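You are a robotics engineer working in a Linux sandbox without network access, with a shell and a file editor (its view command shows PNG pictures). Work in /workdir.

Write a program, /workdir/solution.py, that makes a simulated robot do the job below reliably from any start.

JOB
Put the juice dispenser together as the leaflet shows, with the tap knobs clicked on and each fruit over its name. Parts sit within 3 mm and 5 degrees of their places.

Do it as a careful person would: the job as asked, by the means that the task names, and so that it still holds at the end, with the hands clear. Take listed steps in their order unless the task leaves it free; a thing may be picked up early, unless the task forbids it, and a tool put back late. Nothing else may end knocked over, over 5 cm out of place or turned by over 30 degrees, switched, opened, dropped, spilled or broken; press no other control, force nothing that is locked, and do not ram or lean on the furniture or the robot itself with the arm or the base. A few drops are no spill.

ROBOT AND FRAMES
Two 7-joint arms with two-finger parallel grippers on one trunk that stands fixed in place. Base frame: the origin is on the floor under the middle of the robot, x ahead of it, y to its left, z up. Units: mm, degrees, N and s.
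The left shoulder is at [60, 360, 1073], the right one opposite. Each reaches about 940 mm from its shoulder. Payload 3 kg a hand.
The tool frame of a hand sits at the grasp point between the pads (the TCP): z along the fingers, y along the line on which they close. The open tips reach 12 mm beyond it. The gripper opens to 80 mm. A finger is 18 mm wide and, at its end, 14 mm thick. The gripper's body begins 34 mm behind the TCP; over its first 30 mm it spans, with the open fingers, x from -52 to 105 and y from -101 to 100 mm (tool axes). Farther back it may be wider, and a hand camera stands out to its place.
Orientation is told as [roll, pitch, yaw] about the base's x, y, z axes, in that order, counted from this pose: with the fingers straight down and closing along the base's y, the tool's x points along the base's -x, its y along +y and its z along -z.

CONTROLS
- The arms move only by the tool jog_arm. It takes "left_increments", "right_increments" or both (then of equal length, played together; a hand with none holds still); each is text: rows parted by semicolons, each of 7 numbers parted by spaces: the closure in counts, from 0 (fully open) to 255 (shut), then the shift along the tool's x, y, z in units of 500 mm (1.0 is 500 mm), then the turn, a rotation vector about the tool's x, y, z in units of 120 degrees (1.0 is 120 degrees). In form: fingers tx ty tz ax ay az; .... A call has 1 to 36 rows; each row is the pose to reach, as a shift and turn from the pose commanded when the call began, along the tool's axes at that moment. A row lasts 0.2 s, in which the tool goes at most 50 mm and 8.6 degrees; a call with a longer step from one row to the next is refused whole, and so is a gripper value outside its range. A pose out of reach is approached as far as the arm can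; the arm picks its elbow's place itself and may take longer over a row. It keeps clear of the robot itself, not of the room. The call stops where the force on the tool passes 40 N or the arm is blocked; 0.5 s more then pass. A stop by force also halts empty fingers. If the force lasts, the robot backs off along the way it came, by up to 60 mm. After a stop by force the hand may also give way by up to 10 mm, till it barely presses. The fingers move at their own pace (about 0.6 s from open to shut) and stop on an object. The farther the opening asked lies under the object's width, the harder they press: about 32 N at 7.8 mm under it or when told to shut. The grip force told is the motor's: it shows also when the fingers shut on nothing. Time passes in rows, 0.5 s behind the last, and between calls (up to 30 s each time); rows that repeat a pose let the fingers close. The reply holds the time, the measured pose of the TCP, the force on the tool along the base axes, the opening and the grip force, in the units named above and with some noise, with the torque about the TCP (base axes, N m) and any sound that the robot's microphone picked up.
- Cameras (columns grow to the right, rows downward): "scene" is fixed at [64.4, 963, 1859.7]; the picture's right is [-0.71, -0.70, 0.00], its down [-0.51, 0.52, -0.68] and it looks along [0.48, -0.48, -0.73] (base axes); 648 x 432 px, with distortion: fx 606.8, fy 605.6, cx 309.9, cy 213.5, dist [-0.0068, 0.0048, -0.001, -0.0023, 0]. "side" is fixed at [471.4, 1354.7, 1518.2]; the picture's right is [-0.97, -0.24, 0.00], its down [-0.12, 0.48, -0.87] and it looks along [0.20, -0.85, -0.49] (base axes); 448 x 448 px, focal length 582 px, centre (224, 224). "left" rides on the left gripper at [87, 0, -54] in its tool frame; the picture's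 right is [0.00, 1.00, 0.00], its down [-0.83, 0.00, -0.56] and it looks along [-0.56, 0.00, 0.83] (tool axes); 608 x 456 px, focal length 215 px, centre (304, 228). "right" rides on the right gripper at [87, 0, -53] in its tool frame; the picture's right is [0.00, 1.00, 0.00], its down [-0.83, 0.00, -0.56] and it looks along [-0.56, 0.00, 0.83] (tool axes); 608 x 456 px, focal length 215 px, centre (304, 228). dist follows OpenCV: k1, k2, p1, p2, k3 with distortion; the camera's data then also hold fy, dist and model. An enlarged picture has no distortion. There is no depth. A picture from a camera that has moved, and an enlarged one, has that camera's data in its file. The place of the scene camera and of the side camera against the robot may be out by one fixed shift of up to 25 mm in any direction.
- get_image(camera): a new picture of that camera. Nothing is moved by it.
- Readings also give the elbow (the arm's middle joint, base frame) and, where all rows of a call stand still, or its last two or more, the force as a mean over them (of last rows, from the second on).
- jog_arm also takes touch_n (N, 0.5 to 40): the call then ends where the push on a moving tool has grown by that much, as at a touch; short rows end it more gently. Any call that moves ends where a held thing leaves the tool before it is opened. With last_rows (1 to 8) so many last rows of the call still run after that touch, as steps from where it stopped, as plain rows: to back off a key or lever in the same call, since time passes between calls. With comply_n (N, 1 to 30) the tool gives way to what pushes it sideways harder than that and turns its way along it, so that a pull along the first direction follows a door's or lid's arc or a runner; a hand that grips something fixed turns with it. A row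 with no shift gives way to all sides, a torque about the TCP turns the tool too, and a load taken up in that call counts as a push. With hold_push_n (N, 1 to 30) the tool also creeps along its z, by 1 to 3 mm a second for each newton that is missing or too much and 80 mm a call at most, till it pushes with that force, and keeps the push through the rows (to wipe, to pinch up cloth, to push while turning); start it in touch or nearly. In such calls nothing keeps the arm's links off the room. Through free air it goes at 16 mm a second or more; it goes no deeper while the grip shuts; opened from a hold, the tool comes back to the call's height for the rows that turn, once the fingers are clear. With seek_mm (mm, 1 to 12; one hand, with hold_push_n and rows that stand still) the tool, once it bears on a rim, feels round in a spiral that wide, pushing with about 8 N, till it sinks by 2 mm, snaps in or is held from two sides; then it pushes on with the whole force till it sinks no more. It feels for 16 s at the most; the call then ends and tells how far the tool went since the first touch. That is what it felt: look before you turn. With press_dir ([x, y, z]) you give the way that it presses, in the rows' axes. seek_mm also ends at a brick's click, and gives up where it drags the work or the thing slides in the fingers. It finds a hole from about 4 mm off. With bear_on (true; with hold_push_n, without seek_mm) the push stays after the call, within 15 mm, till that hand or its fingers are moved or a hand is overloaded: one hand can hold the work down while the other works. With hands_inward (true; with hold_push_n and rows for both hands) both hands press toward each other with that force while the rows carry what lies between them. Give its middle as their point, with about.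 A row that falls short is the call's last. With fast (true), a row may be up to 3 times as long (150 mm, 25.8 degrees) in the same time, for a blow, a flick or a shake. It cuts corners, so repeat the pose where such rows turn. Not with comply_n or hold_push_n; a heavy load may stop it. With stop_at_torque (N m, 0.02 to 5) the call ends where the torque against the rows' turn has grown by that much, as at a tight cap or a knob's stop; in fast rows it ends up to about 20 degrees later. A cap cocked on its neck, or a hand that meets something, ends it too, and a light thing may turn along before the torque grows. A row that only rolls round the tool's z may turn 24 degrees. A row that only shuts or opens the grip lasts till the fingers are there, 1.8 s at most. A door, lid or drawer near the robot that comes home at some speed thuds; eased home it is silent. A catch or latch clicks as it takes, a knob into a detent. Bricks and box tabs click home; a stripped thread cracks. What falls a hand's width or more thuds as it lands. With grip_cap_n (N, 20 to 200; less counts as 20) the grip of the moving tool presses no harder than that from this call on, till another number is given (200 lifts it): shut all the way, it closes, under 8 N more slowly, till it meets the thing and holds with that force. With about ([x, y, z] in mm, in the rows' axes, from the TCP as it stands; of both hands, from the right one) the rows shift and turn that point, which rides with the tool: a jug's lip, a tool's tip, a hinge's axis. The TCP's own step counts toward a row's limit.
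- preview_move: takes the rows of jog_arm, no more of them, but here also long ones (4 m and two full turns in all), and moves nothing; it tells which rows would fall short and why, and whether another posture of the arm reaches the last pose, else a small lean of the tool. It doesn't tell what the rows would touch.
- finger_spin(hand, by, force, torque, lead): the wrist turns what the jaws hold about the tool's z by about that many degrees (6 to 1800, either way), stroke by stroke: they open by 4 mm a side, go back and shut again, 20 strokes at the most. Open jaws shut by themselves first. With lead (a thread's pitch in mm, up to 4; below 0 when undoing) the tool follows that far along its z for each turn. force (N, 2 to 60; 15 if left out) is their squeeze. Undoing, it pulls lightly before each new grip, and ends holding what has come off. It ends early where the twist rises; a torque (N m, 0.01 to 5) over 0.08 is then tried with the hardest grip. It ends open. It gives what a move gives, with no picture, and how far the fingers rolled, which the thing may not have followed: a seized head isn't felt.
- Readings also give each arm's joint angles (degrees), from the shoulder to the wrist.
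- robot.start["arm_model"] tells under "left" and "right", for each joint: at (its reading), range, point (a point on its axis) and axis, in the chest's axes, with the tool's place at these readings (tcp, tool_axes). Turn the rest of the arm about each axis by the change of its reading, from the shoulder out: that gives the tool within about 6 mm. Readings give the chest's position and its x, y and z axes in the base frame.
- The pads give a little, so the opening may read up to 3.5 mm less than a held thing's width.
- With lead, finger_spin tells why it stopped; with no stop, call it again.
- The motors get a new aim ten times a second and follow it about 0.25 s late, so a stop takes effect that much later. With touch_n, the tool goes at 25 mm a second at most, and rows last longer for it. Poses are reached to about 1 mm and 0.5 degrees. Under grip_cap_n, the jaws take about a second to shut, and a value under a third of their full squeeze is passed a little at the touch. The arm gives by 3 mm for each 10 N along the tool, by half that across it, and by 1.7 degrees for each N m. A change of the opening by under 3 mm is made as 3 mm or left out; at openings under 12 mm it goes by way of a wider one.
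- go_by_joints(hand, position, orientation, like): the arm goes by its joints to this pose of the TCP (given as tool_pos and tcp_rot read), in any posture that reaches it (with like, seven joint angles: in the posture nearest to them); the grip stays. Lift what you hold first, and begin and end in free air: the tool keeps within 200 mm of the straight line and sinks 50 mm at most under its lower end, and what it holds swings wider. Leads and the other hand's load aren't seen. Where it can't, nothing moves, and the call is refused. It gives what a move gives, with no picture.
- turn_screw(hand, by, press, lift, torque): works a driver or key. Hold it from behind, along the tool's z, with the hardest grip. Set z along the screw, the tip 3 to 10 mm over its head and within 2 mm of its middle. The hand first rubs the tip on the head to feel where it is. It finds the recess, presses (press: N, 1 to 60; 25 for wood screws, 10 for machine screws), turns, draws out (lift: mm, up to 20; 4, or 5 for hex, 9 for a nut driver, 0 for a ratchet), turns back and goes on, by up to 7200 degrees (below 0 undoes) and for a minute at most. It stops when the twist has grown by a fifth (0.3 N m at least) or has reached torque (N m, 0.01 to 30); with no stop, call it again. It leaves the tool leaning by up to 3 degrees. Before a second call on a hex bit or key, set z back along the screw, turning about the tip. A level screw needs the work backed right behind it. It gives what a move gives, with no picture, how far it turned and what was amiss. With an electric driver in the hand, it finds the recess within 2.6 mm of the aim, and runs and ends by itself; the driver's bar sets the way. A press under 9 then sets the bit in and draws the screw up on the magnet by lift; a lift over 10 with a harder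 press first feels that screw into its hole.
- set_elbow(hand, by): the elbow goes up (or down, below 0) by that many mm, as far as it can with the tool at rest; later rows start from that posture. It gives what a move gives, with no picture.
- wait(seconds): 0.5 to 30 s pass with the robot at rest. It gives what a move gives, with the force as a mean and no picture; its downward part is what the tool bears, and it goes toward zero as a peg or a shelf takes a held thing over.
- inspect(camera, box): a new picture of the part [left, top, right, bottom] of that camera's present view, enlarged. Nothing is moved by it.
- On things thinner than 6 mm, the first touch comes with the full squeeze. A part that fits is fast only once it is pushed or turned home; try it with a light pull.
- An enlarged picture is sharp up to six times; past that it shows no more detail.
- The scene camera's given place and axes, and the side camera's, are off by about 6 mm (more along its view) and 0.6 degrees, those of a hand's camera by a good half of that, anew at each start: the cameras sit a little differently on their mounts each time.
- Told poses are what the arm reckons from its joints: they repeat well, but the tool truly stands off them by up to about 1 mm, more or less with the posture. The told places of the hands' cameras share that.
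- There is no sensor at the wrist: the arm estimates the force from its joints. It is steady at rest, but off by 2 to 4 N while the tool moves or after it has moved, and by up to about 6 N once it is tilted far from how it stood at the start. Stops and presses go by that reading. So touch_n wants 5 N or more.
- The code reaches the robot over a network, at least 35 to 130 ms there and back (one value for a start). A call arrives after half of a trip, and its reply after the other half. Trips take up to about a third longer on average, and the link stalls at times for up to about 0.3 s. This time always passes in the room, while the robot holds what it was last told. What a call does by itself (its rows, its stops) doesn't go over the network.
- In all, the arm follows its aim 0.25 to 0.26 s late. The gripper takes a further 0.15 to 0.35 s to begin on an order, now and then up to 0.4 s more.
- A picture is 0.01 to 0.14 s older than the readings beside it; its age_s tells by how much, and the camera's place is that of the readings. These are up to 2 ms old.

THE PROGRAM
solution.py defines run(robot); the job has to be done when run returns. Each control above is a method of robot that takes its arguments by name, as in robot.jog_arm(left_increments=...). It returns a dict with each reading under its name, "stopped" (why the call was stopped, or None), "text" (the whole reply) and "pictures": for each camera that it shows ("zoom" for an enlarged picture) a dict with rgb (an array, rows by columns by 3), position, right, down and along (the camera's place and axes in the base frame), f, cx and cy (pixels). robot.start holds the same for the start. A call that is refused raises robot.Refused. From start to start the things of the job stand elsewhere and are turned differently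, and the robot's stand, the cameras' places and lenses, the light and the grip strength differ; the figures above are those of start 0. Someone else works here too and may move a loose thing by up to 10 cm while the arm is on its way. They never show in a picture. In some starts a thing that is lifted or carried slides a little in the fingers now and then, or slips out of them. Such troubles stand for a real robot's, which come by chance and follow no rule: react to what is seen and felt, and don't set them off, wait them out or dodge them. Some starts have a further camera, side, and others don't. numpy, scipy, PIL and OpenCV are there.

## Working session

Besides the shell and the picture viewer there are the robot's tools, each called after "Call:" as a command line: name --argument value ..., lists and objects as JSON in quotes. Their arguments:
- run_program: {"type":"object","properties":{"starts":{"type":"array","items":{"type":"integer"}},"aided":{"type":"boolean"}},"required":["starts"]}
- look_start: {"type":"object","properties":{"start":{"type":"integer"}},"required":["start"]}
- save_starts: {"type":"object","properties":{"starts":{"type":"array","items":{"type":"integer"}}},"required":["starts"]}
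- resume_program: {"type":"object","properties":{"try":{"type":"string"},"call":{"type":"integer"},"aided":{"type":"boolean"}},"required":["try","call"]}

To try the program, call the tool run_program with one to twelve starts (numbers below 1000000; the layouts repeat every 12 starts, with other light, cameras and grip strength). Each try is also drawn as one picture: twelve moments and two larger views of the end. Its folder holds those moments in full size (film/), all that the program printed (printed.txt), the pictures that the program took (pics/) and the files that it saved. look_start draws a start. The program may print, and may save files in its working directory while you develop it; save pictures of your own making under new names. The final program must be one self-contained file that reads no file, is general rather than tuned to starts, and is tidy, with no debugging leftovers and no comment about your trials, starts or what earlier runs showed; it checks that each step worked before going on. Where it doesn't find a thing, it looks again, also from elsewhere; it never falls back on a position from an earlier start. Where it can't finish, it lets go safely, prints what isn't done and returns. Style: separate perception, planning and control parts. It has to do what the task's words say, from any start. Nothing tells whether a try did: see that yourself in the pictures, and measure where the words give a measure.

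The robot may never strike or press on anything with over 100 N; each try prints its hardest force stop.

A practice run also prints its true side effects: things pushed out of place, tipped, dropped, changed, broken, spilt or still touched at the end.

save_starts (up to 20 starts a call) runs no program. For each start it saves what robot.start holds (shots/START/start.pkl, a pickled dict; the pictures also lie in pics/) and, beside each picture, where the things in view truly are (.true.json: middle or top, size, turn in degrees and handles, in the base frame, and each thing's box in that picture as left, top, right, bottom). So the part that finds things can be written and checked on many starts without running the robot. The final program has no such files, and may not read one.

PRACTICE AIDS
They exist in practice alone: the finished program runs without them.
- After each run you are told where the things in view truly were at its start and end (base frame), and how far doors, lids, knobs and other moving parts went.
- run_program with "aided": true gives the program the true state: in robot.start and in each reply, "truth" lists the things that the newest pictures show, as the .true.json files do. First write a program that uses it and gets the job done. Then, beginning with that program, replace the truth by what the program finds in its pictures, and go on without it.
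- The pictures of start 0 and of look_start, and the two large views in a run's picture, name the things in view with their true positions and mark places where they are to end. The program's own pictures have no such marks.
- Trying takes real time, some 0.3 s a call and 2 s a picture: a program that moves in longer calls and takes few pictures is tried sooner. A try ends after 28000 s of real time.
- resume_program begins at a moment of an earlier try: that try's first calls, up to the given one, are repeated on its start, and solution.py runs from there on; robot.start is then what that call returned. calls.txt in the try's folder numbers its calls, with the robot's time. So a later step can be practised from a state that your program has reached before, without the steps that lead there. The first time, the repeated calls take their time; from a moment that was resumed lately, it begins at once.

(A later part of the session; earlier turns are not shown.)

View /tmp/m.png

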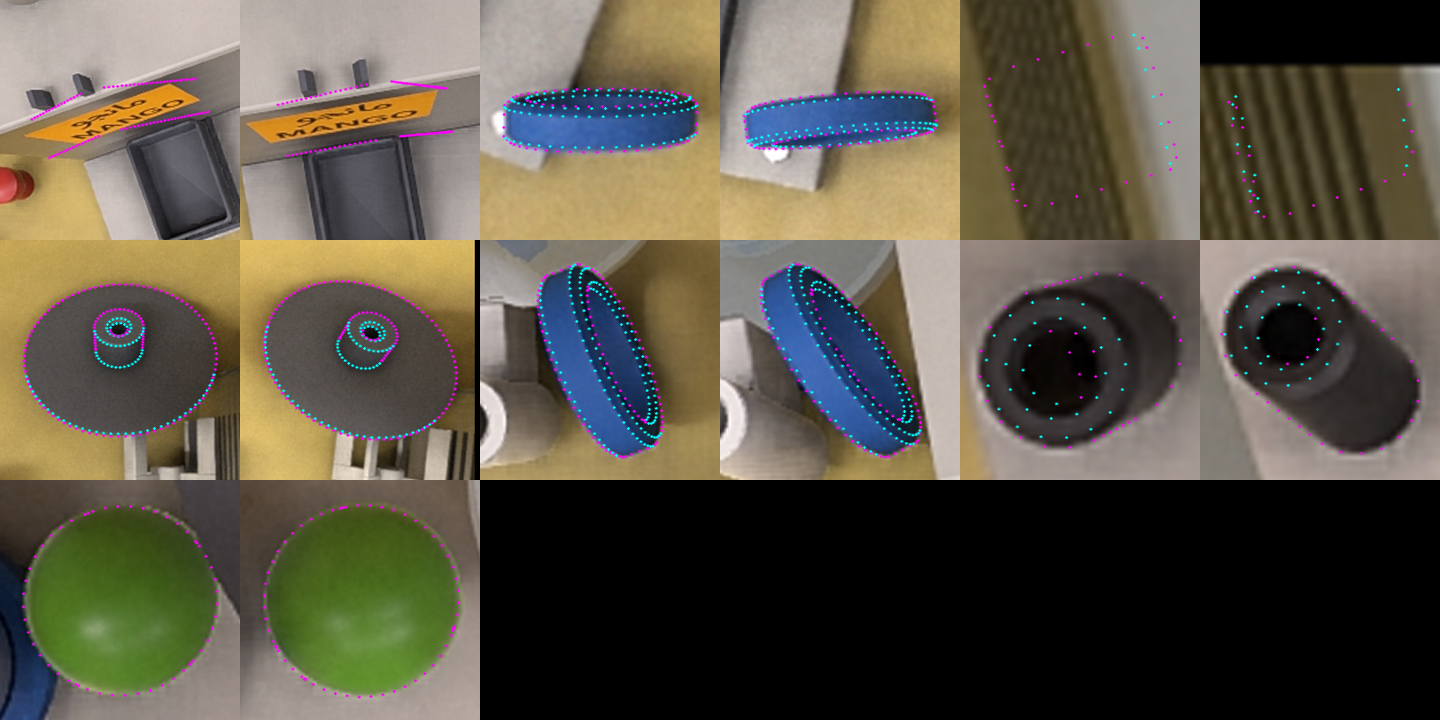

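```bash
cd /workdir && ls -la dev/src && wc -l dev/src/* && cat build.py && cat dev/src/10_geometry.py dev/src/20_models.py
```

```text
total 124
drwxr-xr-x 2 agent agent  4096 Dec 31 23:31 .
drwxr-xr-x 5 agent agent  4096 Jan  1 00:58 ..
-rw-r--r-- 1 agent agent 11289 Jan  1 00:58 10_geometry.py
-rw-r--r-- 1 agent agent 10914 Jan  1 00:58 20_models.py
-rw-r--r-- 1 agent agent 10060 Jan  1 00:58 30_edges.py
-rw-r--r-- 1 agent agent 20762 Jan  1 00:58 40_finding.py
-rw-r--r-- 1 agent agent 16768 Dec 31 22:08 50_planning.py
-rw-r--r-- 1 agent agent  8455 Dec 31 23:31 60_control.py
-rw-r--r-- 1 agent agent 19140 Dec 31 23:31 70_job.py
-rw-r--r-- 1 agent agent  2662 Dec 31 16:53 90_dev.py
   286 dev/src/10_geometry.py
   233 dev/src/20_models.py
   198 dev/src/30_edges.py
   384 dev/src/40_finding.py
   345 dev/src/50_planning.py
   179 dev/src/60_control.py
   382 dev/src/70_job.py
    66 dev/src/90_dev.py
  2073 total
import glob,sys
final=len(sys.argv)>1 and sys.argv[1]=='final'
parts=[open(f).read().strip('\n') for f in sorted(glob.glob('/workdir/dev/src/*.py')) if not(final and '90_' in f)]
s='\n\n\n'.join(parts)+'\n'
if final: s=''.join(l for l in s.splitlines(True) if '# DEV' not in l)
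for f in sys.argv[1:]:
    if f.endswith('.py'): s+='\n\n'+open(f).read()
open('/workdir/solution.py','w').write(s);compile(s,'solution.py','exec');print(s.count('\n'),'lines')
"""Assemble the two-bowl juice dispenser in the order of its leaflet.

Lengths are in mm and angles in degrees; a pose is a 4 x 4 matrix in the robot's base frame.
The file runs: geometry, part models, perception, planning, control, the job.
"""
import contextlib
import itertools
from dataclasses import dataclass, field, replace
from functools import cached_property, lru_cache

import cv2
import numpy as np
from scipy.ndimage import maximum_filter1d
from scipy.optimize import least_squares
from scipy.spatial.transform import Rotation

# ======================================================================================
# Geometry
# ======================================================================================

UP = np.array([0.0, 0.0, 1.0])


def unit(v):
    return v / (np.linalg.norm(v, axis=-1, keepdims=True) + 1e-12)


def wrap(angle, period=360.0):
    return (angle + period / 2) % period - period / 2


def turn(axes, angles):
    return Rotation.from_euler(axes, angles, degrees=True).as_matrix()


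def make_pose(position=(0, 0, 0), axes=None):
    pose = np.eye(4)
    pose[:3, 3] = position
    if axes is not None:
        pose[:3, :3] = axes
    return pose


def inverse(pose):
    return make_pose(-pose[:3, :3].T @ pose[:3, 3], pose[:3, :3].T)


def to_world(pose, points):
    return np.asarray(points, float) @ pose[:3, :3].T + pose[:3, 3]


def to_local(pose, points):
    return (np.asarray(points, float) - pose[:3, 3]) @ pose[:3, :3]


def shifted(pose, offset):
    return make_pose(pose[:3, 3] + offset, pose[:3, :3])


def nudged(pose, step, frame):
    """The pose after a shift (step[:3]) and a turn (step[3:], radians) given in a frame."""
    return frame @ make_pose(step[:3], Rotation.from_rotvec(step[3:]).as_matrix()) @ inverse(frame) @ pose


def spun(pose, point, angle):
    """The pose turned about the vertical through a point."""
    return nudged(pose, np.r_[0, 0, 0, np.radians(angle) * UP], make_pose(point))


def difference(pose, reference, frame):
    """The step that nudged() needs to take the reference to the pose."""
    change = inverse(frame) @ pose @ inverse(reference) @ frame
    return np.r_[change[:3, 3], Rotation.from_matrix(change[:3, :3]).as_rotvec()]


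def tilt(pose):
    return angle_between(pose[:3, 2], UP)


def azimuth(v):
    return np.degrees(np.arctan2(v[1], v[0]))


def angle_between(a, b):
    return np.degrees(np.arccos(np.clip(unit(a) @ unit(b), -1, 1)))


def lattice(*ticks):
    return np.stack(np.meshgrid(*ticks, indexing="ij"), -1).reshape(-1, len(ticks))


def slab_crossing(points, eye, low, high):
    """Where the sight lines from points (0) to the eye (1) enter and leave a box."""
    way = eye - points
    way = np.where(np.abs(way) < 1e-9, 1e-9, way)
    a, b = (low - points) / way, (high - points) / way
    return np.maximum(np.minimum(a, b).max(1), 0), np.minimum(np.maximum(a, b).min(1), 1)


def line_samples(a, b, spacing):
    """Points along a straight edge, clear of its corners, with their tangents."""
    a, b = np.asarray(a, float), np.asarray(b, float)
    count = sample_count(np.linalg.norm(b - a), spacing)
    share = 0.05 + 0.9 * (np.arange(count) + 0.5) / max(count, 1)
    return np.hstack([a + share[:, None] * (b - a), np.tile(unit(b - a), (count, 1))])


def sample_count(length, spacing):
    return int(min(round(length / spacing), 90))


class Box:
    """A cuboid with its sides along the axes. Outline rows: point, tangent, on-silhouette flag."""

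    opaque = True

    def __init__(self, xs, ys, zs):
        self.low, self.high = np.sort(np.array([xs, ys, zs], float), axis=1).T

    def distance(self, points):
        gap = np.maximum(self.low - points, points - self.high)
        return np.linalg.norm(np.maximum(gap, 0), axis=-1) + np.minimum(gap.max(-1), 0)

    def hides(self, points, eye, grow):
        enter, leave = slab_crossing(points, eye, self.low - grow, self.high + grow)
        return enter < leave

    def outline(self, eye, spacing):
        rows = []
        bounds = np.array([self.low, self.high])
        facing = np.array([eye < self.low, eye > self.high])
        for along, i, j in itertools.product(range(3), (0, 1), (0, 1)):
            p, q = (along + 1) % 3, (along + 2) % 3
            if facing[i, p] or facing[j, q]:
                ends = bounds.copy()
                ends[:, p], ends[:, q] = bounds[i, p], bounds[j, q]
                line = line_samples(*ends, spacing)
                rows.append(np.c_[line, np.full(len(line), facing[i, p] != facing[j, q])])
        return np.vstack(rows) if rows else np.zeros((0, 7))

    def skin(self, spacing):
        ticks = [np.linspace(a, b, int(np.ceil((b - a) / spacing)) + 1) for a, b in zip(self.low, self.high)]
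        return np.vstack([lattice(*(t[[0, -1]] if k == face else t for k, t in enumerate(ticks)))
                          for face in range(3)])


class Lathe:
    """A solid of revolution about an upright axis; its (radius, height) profile runs anticlockwise."""

    CREASE = np.cos(np.radians(40))

    def __init__(self, profile, at=(0, 0), opaque=True):
        self.profile = np.array(profile, float)
        self.sides = np.roll(self.profile, -1, 0) - self.profile
        self.normals = unit(self.sides[:, ::-1] * [1, -1])
        self.real = self.profile[:, 0] + np.roll(self.profile[:, 0], -1) > 0
        self.at = np.array([*at, 0.0])
        radius = self.profile[:, 0].max()
        self.low = self.at + [-radius, -radius, self.profile[:, 1].min()]
        self.high = self.at + [radius, radius, self.profile[:, 1].max()]
        self.opaque = opaque

    def distance(self, points):
        r = np.hypot(points[..., 0] - self.at[0], points[..., 1] - self.at[1])
        z = points[..., 2]
        nearest, inside = np.full(r.shape, np.inf), np.zeros(r.shape, bool)
        for (r0, z0), (dr, dz) in zip(self.profile[self.real], self.sides[self.real]):
            share = np.clip(((r - r0) * dr + (z - z0) * dz) / (dr * dr + dz * dz), 0, 1)
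            nearest = np.minimum(nearest, np.hypot(r - r0 - share * dr, z - z0 - share * dz))
            if dz:
                inside ^= ((z0 > z) != (z0 + dz > z)) & (r < r0 + (z - z0) * dr / dz)
        return np.where(inside, -nearest, nearest)

    def hides(self, points, eye, grow):
        enter, leave = slab_crossing(points, eye, self.low - grow, self.high + grow)
        hidden = (enter < leave) & self.opaque
        if hidden.any():
            share = np.linspace(enter[hidden], leave[hidden], 24)[..., None]
            hidden[hidden] = self.distance(points[hidden] + share * (eye - points[hidden])).min(0) < grow
        return hidden

    def ring(self, r, z, angles):
        return self.at + np.c_[r * np.cos(angles), r * np.sin(angles), np.full(len(angles), z)]

    def outline(self, eye, spacing):
        rows = []
        ex, ey, ez = eye - self.at
        for k, (r, z) in enumerate(self.profile):
            angles = np.linspace(0, 2 * np.pi, sample_count(2 * np.pi * r, spacing), endpoint=False)
            sight = np.c_[ex * np.cos(angles) + ey * np.sin(angles) - r, np.full(len(angles), ez - z)]
            before, after = sight @ self.normals[k - 1] > 0, sight @ self.normals[k] > 0
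            creased = self.normals[k - 1] @ self.normals[k] < self.CREASE
            circle = np.c_[self.ring(r, z, angles), -np.sin(angles), np.cos(angles), 0 * angles, before != after]
            rows.append(circle[(before != after) | (creased & before)])
            dr, dz = self.sides[k]
            if self.real[k] and dz > 0:
                cosine = (r + (ez - z) * dr / dz) / (np.hypot(ex, ey) + 1e-9)
                if abs(cosine) < 0.98:
                    grazing = np.arctan2(ey, ex) + np.arccos(cosine) * np.array([-1, 1])
                    for a, b in zip(self.ring(r, z, grazing), self.ring(r + dr, z + dz, grazing)):
                        line = line_samples(a, b, spacing)
                        rows.append(np.c_[line, np.ones(len(line))])
        return np.vstack(rows)

    def skin(self, spacing):
        rings = []
        for start, side in zip(self.profile[self.real], self.sides[self.real]):
            for share in np.arange(0, 1, 1 / np.ceil(np.linalg.norm(side) / spacing)):
                r, z = start + share * side
                count = int(2 * np.pi * r / spacing) + 4
                rings.append(self.ring(r, z, np.arange(count) * 2 * np.pi / count))
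        return np.vstack(rings)


class Line:
    """A straight edge without a body."""

    def __init__(self, a, b):
        self.ends = a, b
        self.low, self.high = np.minimum(a, b), np.maximum(a, b)

    def outline(self, eye, spacing):
        line = line_samples(*self.ends, spacing)
        return np.c_[line, np.ones(len(line))]


class Ring:
    """A level, circular edge without a body."""

    def __init__(self, radius, height, at=(0, 0)):
        self.radius, self.centre = radius, np.array([*at, height], float)
        self.low, self.high = self.centre - [radius, radius, 0], self.centre + [radius, radius, 0]

    def outline(self, eye, spacing):
        angles = np.linspace(0, 2 * np.pi, sample_count(2 * np.pi * self.radius, spacing), endpoint=False)
        spokes = np.c_[np.cos(angles), np.sin(angles), 0 * angles]
        return np.c_[self.centre + self.radius * spokes, np.cross(UP, spokes), np.ones(len(angles))]


class Shape:
    """A union of solids. Pictures show their edges, unless other edges are named."""

    def __init__(self, solids, edges=None):
        self.solids, self.edges = solids, edges or solids
        self.low = np.min([s.low for s in solids or edges], axis=0)
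        self.high = np.max([s.high for s in solids or edges], axis=0)
        self.middle, self.span = (self.low + self.high) / 2, (self.high - self.low).max()

    def corners(self, margin=0):
        return lattice(*zip(self.low - margin, self.high + margin))

    def distance(self, points):
        return np.min([s.distance(points) for s in self.solids], axis=0)

    def hides(self, points, eye, grow):
        hidden = np.zeros(len(points), bool)
        for solid in self.solids:
            hidden |= solid.hides(points, eye, grow)
        return hidden

    def outline(self, eye, spacing):
        rows = np.vstack([edge.outline(eye, spacing) for edge in self.edges])
        return rows[~self.hides(rows[:, :3], eye, -0.15)]

    @lru_cache(maxsize=None)
    def skin(self, spacing):
        return np.vstack([s.skin(spacing) for s in self.solids])

    def heights(self, pose):
        return self.skin(self.span / 12) @ pose[2, :3] + pose[2, 3]

    def resting(self, pose, level):
        """The pose raised or lowered until the shape touches a level."""
        return shifted(pose, (level - self.heights(pose).min()) * UP)


class Squashed:
    """The edges of a shape that is pressed together along one direction, to a share of its width."""

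    def __init__(self, shape, direction, share):
        self.shape, self.middle = shape, shape.middle
        self.strain = np.eye(3) - (1 - share) * np.outer(direction, direction)

    def outline(self, eye, spacing):
        rows = self.shape.outline(np.linalg.solve(self.strain, eye), spacing)
        return np.c_[rows[:, :3] @ self.strain, rows[:, 3:6] @ self.strain, rows[:, 6]]
# ======================================================================================
# Models. A part's origin is under its middle; the base's is on the table between its posts.
# ======================================================================================

STATION = 72.0
TAP_AXIS = (-95.0, 0.0)
LABEL_MIDDLE = (-72.2, 82.5)
PAD_HALF_WIDTH, PAD_TIP, PAD_MIDDLE = 9.0, 12.0, 3.0
FULL_OPENING = 80.0
NOMINAL_MOUNT = make_pose([86.8, 0, -53.2], turn("YZ", [-34.23, 90]))


def base_shape():
    solids = [Box((-72.4, 72.4), (-145, 145), (124, 129.3)),
              Box((-72.1, 71), (-144.4, 144.4), (0, 126)),
              Box((-162.7, -71), (-144.4, 144.4), (0, 5.5))]
    labels = []
    for y in (STATION, -STATION):
        solids.append(Lathe([(0, 129), (20, 129), (20, 173), (14, 180), (3, 180), (3, 195), (1.8, 196.5),
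                             (0, 196.5)], (0, y)))
        solids.append(Box((-160, -156.5), (y - 30, y + 30), (5, 11.5)))
        for side in (1, -1):
            solids.append(Box((-160, -71), (y + side * 29, y + side * 32.5), (5, 11.5)))
            solids.append(Box((-72, -62), (y + side * 8.5, y + side * 13.5), (129, 140)))
        x, z = LABEL_MIDDLE
        corners = [(x, y + 42.55 * a, z + 25 * b) for a, b in ((1, 1), (1, -1), (-1, -1), (-1, 1))]
        labels += map(Line, corners, corners[1:] + corners[:1])
    return Shape(solids, solids + labels)


def pan_shape():
    solids, edges = [Box((-39.5, 39.5), (-27.5, 27.5), (0, 3))], []
    for side in (1, -1):
        solids += [Box((side * 39.5, side * 37.3), (-27.5, 27.5), (0, 21.4)),
                   Box((-39.5, 39.5), (side * 27.5, side * 25.3), (0, 21.4))]
        for x, y, z in ((39.55, 27.55, 21.5), (37.3, 25.3, 21.4), (39.55, 27.55, 0.7)):
            edges += [Line((side * x, -24, z), (side * x, 24, z)), Line((-37, side * y, z), (37, side * y, z))]
    return Shape(solids, edges)


def grid_shape():
    sides = [Box((-36, 36), (side * 24, side * 21.7), (0, 28)) for side in (1, -1)]
    ends = [Box((end * 36, end * 33.7), (-22, 22), (12, 28)) for end in (1, -1)]
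    slats = [Box((8.68 * k - 2, 8.68 * k + 2), (-22, 22), (22.5, 28)) for k in range(-3, 4)]
    return Shape(sides + ends + slats)


def paddle_shape():
    solids = [Lathe([(0, 31), (11, 31), (11, 49.5), (7, 54.5), (7, 97.5), (5, 100), (0, 100)])]
    for side, (inner, heights) in itertools.product((1, -1), [(10, (34, 46)), (24, (0, 35))]):
        radial = (side * inner, side * 36)
        solids += [Box(radial, (-1.5, 1.5), heights), Box((-1.5, 1.5), radial, heights)]
    return Shape(solids)


def bowl_shape():
    glass = Lathe([(28, 0), (60, 0), (60, 125), (57, 125), (57, 6), (28, 6)], opaque=False)
    tap = [Lathe([(6.8, 0), (13, 0), (13, 44), (8.3, 44), (6.8, 42.5)], TAP_AXIS), Box((-84, -59), (-6, 6), (0, 22))]
    return Shape([glass] + tap, [Ring(60.7, 123.3), Ring(57.9, 123.3), Ring(60, 5), Ring(28, 6)] + tap)


def turned(*profile):
    return Shape([Lathe(profile)])


def fruit_shape(radius, half_height, centre):
    """An ellipsoid on a peg."""
    angles = np.linspace(np.arcsin((18 - centre) / half_height), np.pi / 2, 9)
    body = np.c_[radius * np.cos(angles), centre + half_height * np.sin(angles)].round(2)
    return turned((0, 0), (4, 0), (5, 1), (5, 18), *body)


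@lru_cache(maxsize=None)
def jaws_shape(opening):
    """Palm and fingers in the tool frame."""
    solids = [Box((-22, 22), (-102, 102), (-70, -34))]
    for side in (1, -1):
        inner = opening / 2
        solids += [Box((-PAD_HALF_WIDTH, PAD_HALF_WIDTH), (side * inner, side * (inner + 14.5)), (-7, PAD_TIP)),
                   Box((-10, 10), (side * (inner + 8), side * (inner + 21)), (-16, -7)),
                   Box((-11, 11), (side * (inner + 10), side * (inner + 27)), (-34, -16))]
    return Shape(solids)


@lru_cache(maxsize=None)
def hand_shape(opening):
    """The jaws with the gripper's body, its camera and the last link."""
    return Shape(jaws_shape(opening).solids + [
        Box((-24, 24), (-102, 102), (-116, -70)), Box((-52, -22), (-17, 17), (-84, -46)),
        Box((-32, 32), (-35, 35), (-105, -70)), Box((-38, 38), (-92, 92), (-148, -105)),
        Box((74, 106), (-14, 14), (-81, -57)), Box((80, 98), (-14, 14), (-57, -48)),
        Box((22, 76), (-8, 8), (-95, -66)), Lathe([(0, -270), (48, -270), (48, -105), (0, -105)])])


def pad_edges():
    """The dark pads' borders as the hand's own camera sees them with the jaws wide open."""
    edges = []
    for side in (1, -1):
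        edges += [Line((9.4, side * 49.25, -5.2), (9.4, side * 49.25, 9.8)),
                  Line((9.4, side * 48.15, -5.3), (-8.2, side * 48.15, -5.3)),
                  Line((-8.2, side * 40.5, -5.3), (-8.2, side * 48, -5.3))]
    return Shape([], edges)


@dataclass(frozen=True)
class Hold:
    """A way to hold a part: the jaws close on this width, with their tips this high above its foot.

    They close at the angle spin to the part's x axis (None: any), and may stand off its axis,
    aside (as they close) or along (across that). The cost ranks the holds.
    """

    width: float
    tip: float
    spin: float = None
    aside: float = 0
    along: float = 0
    cost: float = 0

    def opening(self, play):
        return max(self.width + 2 * play, 14)


@dataclass(eq=False)
class Kind:
    """One sort of thing: how it looks, how it is held, and how it goes into its place.

    period: the turn about its axis after which it is the same again (0 if it is round)
    stand: how high it stands in a block's hole, if it comes in one
    lies: the ways in which it can lie toppled, each as a turn about its axis and a tilt
    seat: its place, from the foot of its station's post at table level
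    entry: how far above the seat it can first touch; lead: how far off its way it still slides in
    tight: if it is a push fit, from how far above the seat; press: the push that seats it, in N
    twist: how far it is turned to and fro while it is pushed in
    halt: how far above the seat the fingers must take a new grip, for the palm to clear the post
    lean: how the fingers had best lean for the camera to see it well
    soft: it squashes in a firm grip; two_way: either end may be up
    """

    name: str
    shape: Shape
    colour: str
    holds: list = ()
    count: int = 2
    period: float = 0
    stand: float = 0
    lies: list = ()
    seat: tuple = ()
    entry: float = 0
    lead: float = 1.3
    tight: float = 0
    press: float = 8
    twist: float = 0
    halt: float = 0
    lean: float = 22
    soft: bool = False
    two_way: bool = False

    @cached_property
    def rests(self):
        """Its poses at rest on a level top, with its middle over the origin."""
        standing = [] if self.stand else [(0, 0)]
        poses = [make_pose(axes=turn("zy", angles)) @ make_pose(-self.shape.middle) for angles in [*standing, *self.lies]]
        return [self.shape.resting(pose, 0) for pose in poses]


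PADS = pad_edges()
WORK_SPACE = Box((-260, 300), (-660, 660), (-25, 330))
TAP = Shape([], [Ring(13, 44, TAP_AXIS), Ring(6.8, 42.5, TAP_AXIS)])
BOWL_HULL = turned((0, 0), (61, 0), (61, 125), (0, 125))
GRID_FRAME = Shape([Box((-36, 36), (-24, 24), (27.9, 28))])
BASE = Kind("base", base_shape(), "white", count=1, period=360)
BLOCK = Kind("block", Shape([Box((-42, 42), (-16, 16), (0, 36))]), "brown", period=180)
BOX_LIES = [(0, 90), (90, 90), (0, 180)]
PAN = Kind("drip pan", pan_shape(), "dark",
           [Hold(56, 8.5, 90), Hold(56, 8.5, 90, along=14, cost=0.6), Hold(56, 8.5, 90, along=27, cost=5),
            Hold(2.5, 8.5, 90, aside=26.7, cost=2.5), Hold(2.5, 8.5, 90, aside=26.7, along=14, cost=3),
            Hold(2.5, 8.5, 0, aside=38.6, cost=5)],
           period=180, lies=BOX_LIES, seat=(-115, 0, 6), entry=6)
GRID = Kind("drip grid", grid_shape(), "white",
            [Hold(48, 20, 90), Hold(48, 20, 90, along=12, cost=1), Hold(48, 12, 90, along=24, cost=5),
             Hold(72, 20, 0, cost=5), Hold(72, 12, 0, along=12, cost=5)],
            period=180, lies=BOX_LIES, seat=(-115, 0, 10), entry=18)
SEAL = Kind("seal", turned((21.3, 0), (26.5, 0), (28, 1.5), (28, 10), (26, 12), (21.8, 12), (20.3, 10.5),
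                           (20.3, 1.5)), "blue", [Hold(55.5, 2.3)],
            seat=(0, 0, 130), entry=50, tight=55, press=26, twist=7, halt=26, soft=True, two_way=True)
BEARING = Kind("bearing", turned((4.3, 0), (6.2, 0), (7, 0.8), (7, 14.7), (6, 16), (4.3, 16), (3.2, 14.8),
                                 (3.2, 1.2)), "black", [Hold(13.5, 2.5), Hold(13.5, 7.5, cost=1.5)],
               lies=[(0, 90)], seat=(0, 0, 180), entry=17, tight=20, press=28, twist=15, two_way=True)
BOWL = Kind("bowl", bowl_shape(), "clear", [Hold(3, 103, aside=58.3)],
            period=360, lies=[(119.7, 90), (-119.7, 90)], seat=(0, 0, 130), entry=13, press=12)
PADDLE = Kind("paddle", paddle_shape(), "white", [Hold(13.5, 81), Hold(13.5, 87, cost=1.5), Hold(13.5, 58)],
              period=90, lies=[(45, 90), (45, 110)], seat=(0, 0, 149), entry=16, twist=5)
PISTON = Kind("piston", turned((0, 0), (5, 0), (6.6, 2), (6.6, 34), (11, 34), (11, 44.5), (3, 44.5), (3, 53.5),
                               (1.8, 55), (0, 55)), "steel", [Hold(21.5, 35.3)],
              stand=2, lies=[(0, 82.2)], seat=(*TAP_AXIS, 140.7), entry=34, tight=33, press=10, twist=22)
KNOB = Kind("knob", turned((0, 0), (12, 0), (12, 11), (14, 13), (14, 21.2), (9.3, 25.3), (0, 25.5)), "red",
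            [Hold(27.5, 6), Hold(27.5, 11, cost=1)],
            lies=[(0, 86), (0, 180)], seat=(*TAP_AXIS, 186), entry=10, tight=3.5, press=30, twist=7)
LID = Kind("lid", turned((0, 0), (52, 0), (56, 7), (62, 7), (62, 10), (15, 13), (15, 33), (7.3, 33), (5.35, 31),
                         (5.35, 15), (0, 15)), "dark", [Hold(29.5, 15), Hold(29.5, 20, cost=1)],
           seat=(0, 0, 248), entry=7, lead=2.5)
LIME = Kind("lime", fruit_shape(17.6, 19.1, 32.7), "green", [Hold(34.5, 21)], count=1,
            stand=18, lies=[(0, 93)], seat=(0, 0, 263), entry=18, lead=2.5, twist=5)
MANGO = Kind("mango", fruit_shape(18.35, 22.6, 36.4), "orange", [Hold(36, 24)], count=1,
             stand=18, lies=[(0, 93)], seat=(0, 0, 263), entry=18, lead=2.5, twist=5)

LEAFLET = [PAN, GRID, SEAL, BEARING, BOWL, PADDLE, PISTON, KNOB, LID]
CARRIERS = {GRID: PAN, PISTON: BOWL, KNOB: PISTON, MANGO: LID, LIME: LID}
FRUITS, AT_WALL = (MANGO, LIME), (PAN, GRID)
WITH_PLAY = (*AT_WALL, LID, *FRUITS)
SEARCH_ORDER = [LID, PAN, SEAL, KNOB, LIME, MANGO, BOWL, GRID, PADDLE, BLOCK, PISTON, BEARING]


@dataclass(eq=False)
class Thing:
    kind: Kind
    pose: np.ndarray
    fixed: bool = False

    @property
    def middle(self):
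        return to_world(self.pose, self.kind.shape.middle)


@dataclass
class Load:
    """A part in a hand: how it is held, its pose in the tool frame, and the stance it was taken at."""

    kind: Kind
    hold: Hold
    grip: np.ndarray
    origin: np.ndarray
```

```bash
cd /workdir && cat dev/src/30_edges.py
```

```text
# ======================================================================================
# Perception: pictures and edges
# ======================================================================================

COLOURS = dict(
    dark=[((-0.12, 0.12), (-0.25, 0.1), (0, 0.75)), ((-0.15, 0.3), (-0.3, 0.7), (0, 0.42))],
    black=[((-0.2, 0.4), (-0.3, 0.8), (0, 0.45))],
    white=[((-0.2, 0.14), (-0.25, 0.28), (0.6, 9))],
    clear=[((-9, 9), (-9, 9), (0, 9))],
    steel=[((-0.2, 0.4), (-0.25, 0.32), (0.2, 9))],
    brown=[((0.19, 0.45), (0.1, 0.7), (0.25, 1.1))],
    blue=[((-9, -0.12), (-9, -0.1), (0, 9))],
    red=[((0.55, 9), (-0.3, 0.7), (0, 9))],
    green=[((-9, -0.18), (0.55, 9), (0, 9))],
    orange=[((0.15, 0.65), (0.78, 9), (0.55, 9))])
VIVID, PALE = ("blue", "red", "green", "orange"), ("white", "clear", "steel")


@dataclass
class Camera:
    """What is known of a hand's camera: its pose in the tool frame and how it shows grey."""

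    mount: np.ndarray = field(default_factory=NOMINAL_MOUNT.copy)
    grey: np.ndarray = field(default_factory=lambda: np.array([180.0, 170.0, 158.0]))


class View:
    """A picture with its camera's pose (x right, y down, z along the view) and the hand in it."""

    def __init__(self, picture, camera, tool_position, opening):
        axes = Rotation.from_matrix(np.transpose([picture[key] for key in ("right", "down", "along")]))
        self.tool = make_pose(tool_position, axes.as_matrix() @ NOMINAL_MOUNT[:3, :3].T)
        self.camera, self.opening = camera, round(opening)
        self.focal, self.centre = picture["f"], np.array([picture["cx"], picture["cy"]]) - 0.5
        self.rgb = cv2.GaussianBlur(np.asarray(picture["rgb"], np.float32), (0, 0), 0.8)
        self.size = np.array(self.rgb.shape[1::-1])

    @property
    def pose(self):
        return self.tool @ self.camera.mount

    @property
    def eye(self):
        return self.pose[:3, 3]

    def scale(self, point):
        """Pixels per millimetre at a point."""
        return self.focal / max(to_local(self.pose, point)[2], 60.0)

    def project(self, points):
        local = to_local(self.pose, points)
        return self.centre + self.focal * local[..., :2] / np.maximum(local[..., 2:], 1.0)

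    def rays(self, pixels):
        flat = (np.asarray(pixels, float) - self.centre) / self.focal
        return unit(np.concatenate([flat, np.ones_like(flat[..., :1])], -1) @ self.pose[:3, :3].T)

    def on_level(self, pixels, height):
        rays = self.rays(pixels)
        return self.eye + rays * (height - self.eye[2]) / np.minimum(rays[..., 2:], -1e-3)

    def covers(self, pixels, margin=0):
        return np.all((pixels >= margin) & (pixels <= self.size - 1 - margin), axis=-1)

    def hidden(self, points, blockers):
        """Which points lie behind the hand itself or one of the (shape, pose) blockers."""
        hidden = jaws_shape(self.opening).hides(to_local(self.tool, points), self.camera.mount[:3, 3], 0.8)
        for shape, pose in blockers:
            hidden |= shape.hides(to_local(pose, points), to_local(pose, self.eye), -0.3)
        return hidden

    @cached_property
    def grain(self):
        """Cosine and sine of twice the edge direction at each pixel, fading out where it is flat."""
        gx, gy = (cv2.Sobel(self.rgb, cv2.CV_32F, *order, scale=1 / 8) for order in ((1, 0), (0, 1)))
        xx, xy, yy = (cv2.GaussianBlur((a * b).sum(2), (0, 0), 1.0) for a, b in ((gx, gx), (gx, gy), (gy, gy)))
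        return np.dstack([xx - yy, 2 * xy]) / (xx + yy + 60)[..., None]

    @cached_property
    def tints(self):
        """Log red/green, log green/blue and brightness at each pixel, against the camera's grey."""
        logs = np.log((self.rgb + 4) / self.camera.grey)
        return np.dstack([-np.diff(logs), self.rgb.max(2) / self.camera.grey.max()]).astype(np.float32)

    def mask(self, colour):
        ranges = [cv2.inRange(self.tints, *np.transpose(limits).astype(float)) for limits in COLOURS[colour]]
        return np.any(ranges, axis=0).astype(np.float32)


def zoom_box(points):
    """The box in a hand camera's picture that takes in these points of the camera's frame."""
    size = np.array([608.0, 456.0])
    pixels = np.clip(size / 2 + 215 * points[:, :2] / np.maximum(points[:, 2:], 1), 0, size)
    half = size / 2 * np.clip(1.06 * (np.ptp(pixels, axis=0) / size).max(), 1 / 6, 1)
    middle = np.clip((pixels.min(0) + pixels.max(0)) / 2, half, size - half)
    return [int(round(x)) for x in (*(middle - half), *(middle + half))]


def sample(image, pixels, border=cv2.BORDER_CONSTANT):
    """Values of an image at a two-dimensional array of pixels."""
    pixels = np.asarray(pixels, np.float32)
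    return cv2.remap(image, pixels[..., 0], pixels[..., 1], cv2.INTER_LINEAR, borderMode=border)


class Outline:
    """The edges of a posed shape that a view should show, and where they turn up in it."""

    GAP = 4.0

    def __init__(self, view, shape, pose, blockers=()):
        self.view = view
        self.scale = view.scale(to_world(pose, shape.middle))
        rows = shape.outline(to_local(pose, view.eye), self.GAP / self.scale)
        points = to_world(pose, rows[:, :3])
        keep = view.covers(view.project(points), 3) & (to_local(view.pose, points)[:, 2] > 15)
        if shape is not PADS:
            keep[keep] = ~view.hidden(points[keep], blockers)
        self.points, self.outer = points[keep], rows[keep, 6] > 0
        self.shown = self.outer.sum() / max(rows[:, 6].sum(), 1)
        self.pixels = view.project(self.points)
        along = unit(view.project(self.points + 0.05 * rows[keep, 3:6] @ pose[:3, :3].T) - self.pixels)
        self.normals = along[:, ::-1] * [1, -1]
        self.grain = np.c_[self.normals ** 2 @ [1, -1], 2 * self.normals.prod(1)]

    def jacobian(self, frame):
        """How many pixels each edge moves along its normal for a step of nudged() in the frame."""
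        local = to_local(self.view.pose, self.points)
        inward = -(self.normals * local[:, :2]).sum(1) / local[:, 2]
        slopes = np.c_[self.normals, inward] * self.view.focal / local[:, 2:]
        slopes = slopes @ self.view.pose[:3, :3].T @ frame[:3, :3]
        return np.hstack([slopes, np.cross(to_local(frame, self.points), slopes)])

    def match(self, reach):
        """Offset of the likeliest edge within reach pixels of each sample, and a weight for it."""
        if not len(self.points):
            return np.zeros(0), np.zeros(0)
        across = np.arange(-reach - 2, reach + 3)
        colours = sample(self.view.rgb, self.pixels[:, None] + across[:, None] * self.normals[:, None],
                         cv2.BORDER_REPLICATE)
        strength = np.linalg.norm(colours[:, 2:] - colours[:, :-2], axis=2) / 2
        steps = across[2:-2]
        before, here, after = strength[:, :-2], strength[:, 1:-1], strength[:, 2:]
        merit = np.sqrt(here) * (here >= before) * (here >= after) * np.exp(-(steps / reach) ** 2)
        pick = (np.arange(len(merit)), merit.argmax(1))
        bend = np.minimum(before[pick] - 2 * here[pick] + after[pick], -1e-3)
        offsets = steps[pick[1]] + np.clip((before[pick] - after[pick]) / (2 * bend), -0.5, 0.5)
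        return offsets, np.clip((here[pick] - 2.5) / 6, 0, 1) * (merit[pick] > 0)

    def hits(self):
        """Which samples lie on a like-directed edge of the picture."""
        if not len(self.points):
            return np.zeros(0, bool)
        slack = max(1.5, 0.5 * self.scale)
        offsets, weights = self.match(int(slack) + 2)
        grain = unit(sample(self.view.grain, [self.pixels + offsets[:, None] * self.normals])[0])
        return (np.abs(offsets) < slack) & (weights > 0.1) & ((grain * self.grain).sum(1) > 0.7)

    def support(self):
        """The share of the silhouette that the picture bears out."""
        return self.hits()[self.outer].mean() if self.outer.sum() >= 6 else 0.0


def scan(view, shape, guess, reaches, blockers=(), frame=None):
    """Try poses within reach along and about a frame's axes; give the one best met by like-directed edges."""
    outline = Outline(view, shape, guess, blockers)
    if not len(outline.points):
        return guess
    frame = make_pose(to_world(guess, shape.middle)) if frame is None else frame
    ticks = np.linspace(-1, 1, (65, 31, 17)[np.count_nonzero(reaches) - 1])
    steps = lattice(*(ticks * reach if reach else [0] for reach in np.r_[reaches[:3], np.radians(reaches[3:])]))
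    some = slice(None, None, len(outline.points) // 200 + 1)
    points = to_local(frame, outline.points[some]) @ Rotation.from_rotvec(-steps[:, 3:]).as_matrix()
    pixels = view.project(to_world(frame, points + steps[:, None, :3]))
    grain = cv2.GaussianBlur(view.grain, (0, 0), max(1.4 * max(reaches[:3]) * outline.scale / len(ticks), 1.0))
    merit = (sample(grain, pixels) * outline.grain[some]).sum((1, 2))
    return nudged(guess, steps[merit.argmax()], frame)


def fit(views, shape, guess, spread, reach, blockers=(), frame=None):
    """Draw a pose onto the edges that lie within reach mm of its outline.

    spread gives how far it may plausibly shift along and turn about the frame's three axes.
    """
    frame = make_pose(to_world(guess, shape.middle)) if frame is None else frame
    firmness = 1 / np.maximum(np.r_[spread[:3], np.radians(spread[3:])], 1e-6) ** 2
    pose = guess
    for share in (1, 1, 0.6, 0.4, 0.25, 0):
        matrix, vector = np.diag(firmness), -firmness * difference(pose, guess, frame)
        for view in views:
            outline = Outline(view, shape, pose, blockers)
            pixels = int(max(share * reach, 0.5) * outline.scale) + 2
            offsets, weights = outline.match(pixels)
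            weights = weights / (1 + (3 * offsets / pixels) ** 2) / max(1.0, 0.5 * outline.scale) ** 2
            jacobian = outline.jacobian(frame)
            matrix += jacobian.T @ (weights[:, None] * jacobian)
            vector += jacobian.T @ (weights * offsets)
        pose = nudged(pose, np.linalg.solve(matrix, vector), frame)
    return pose
```

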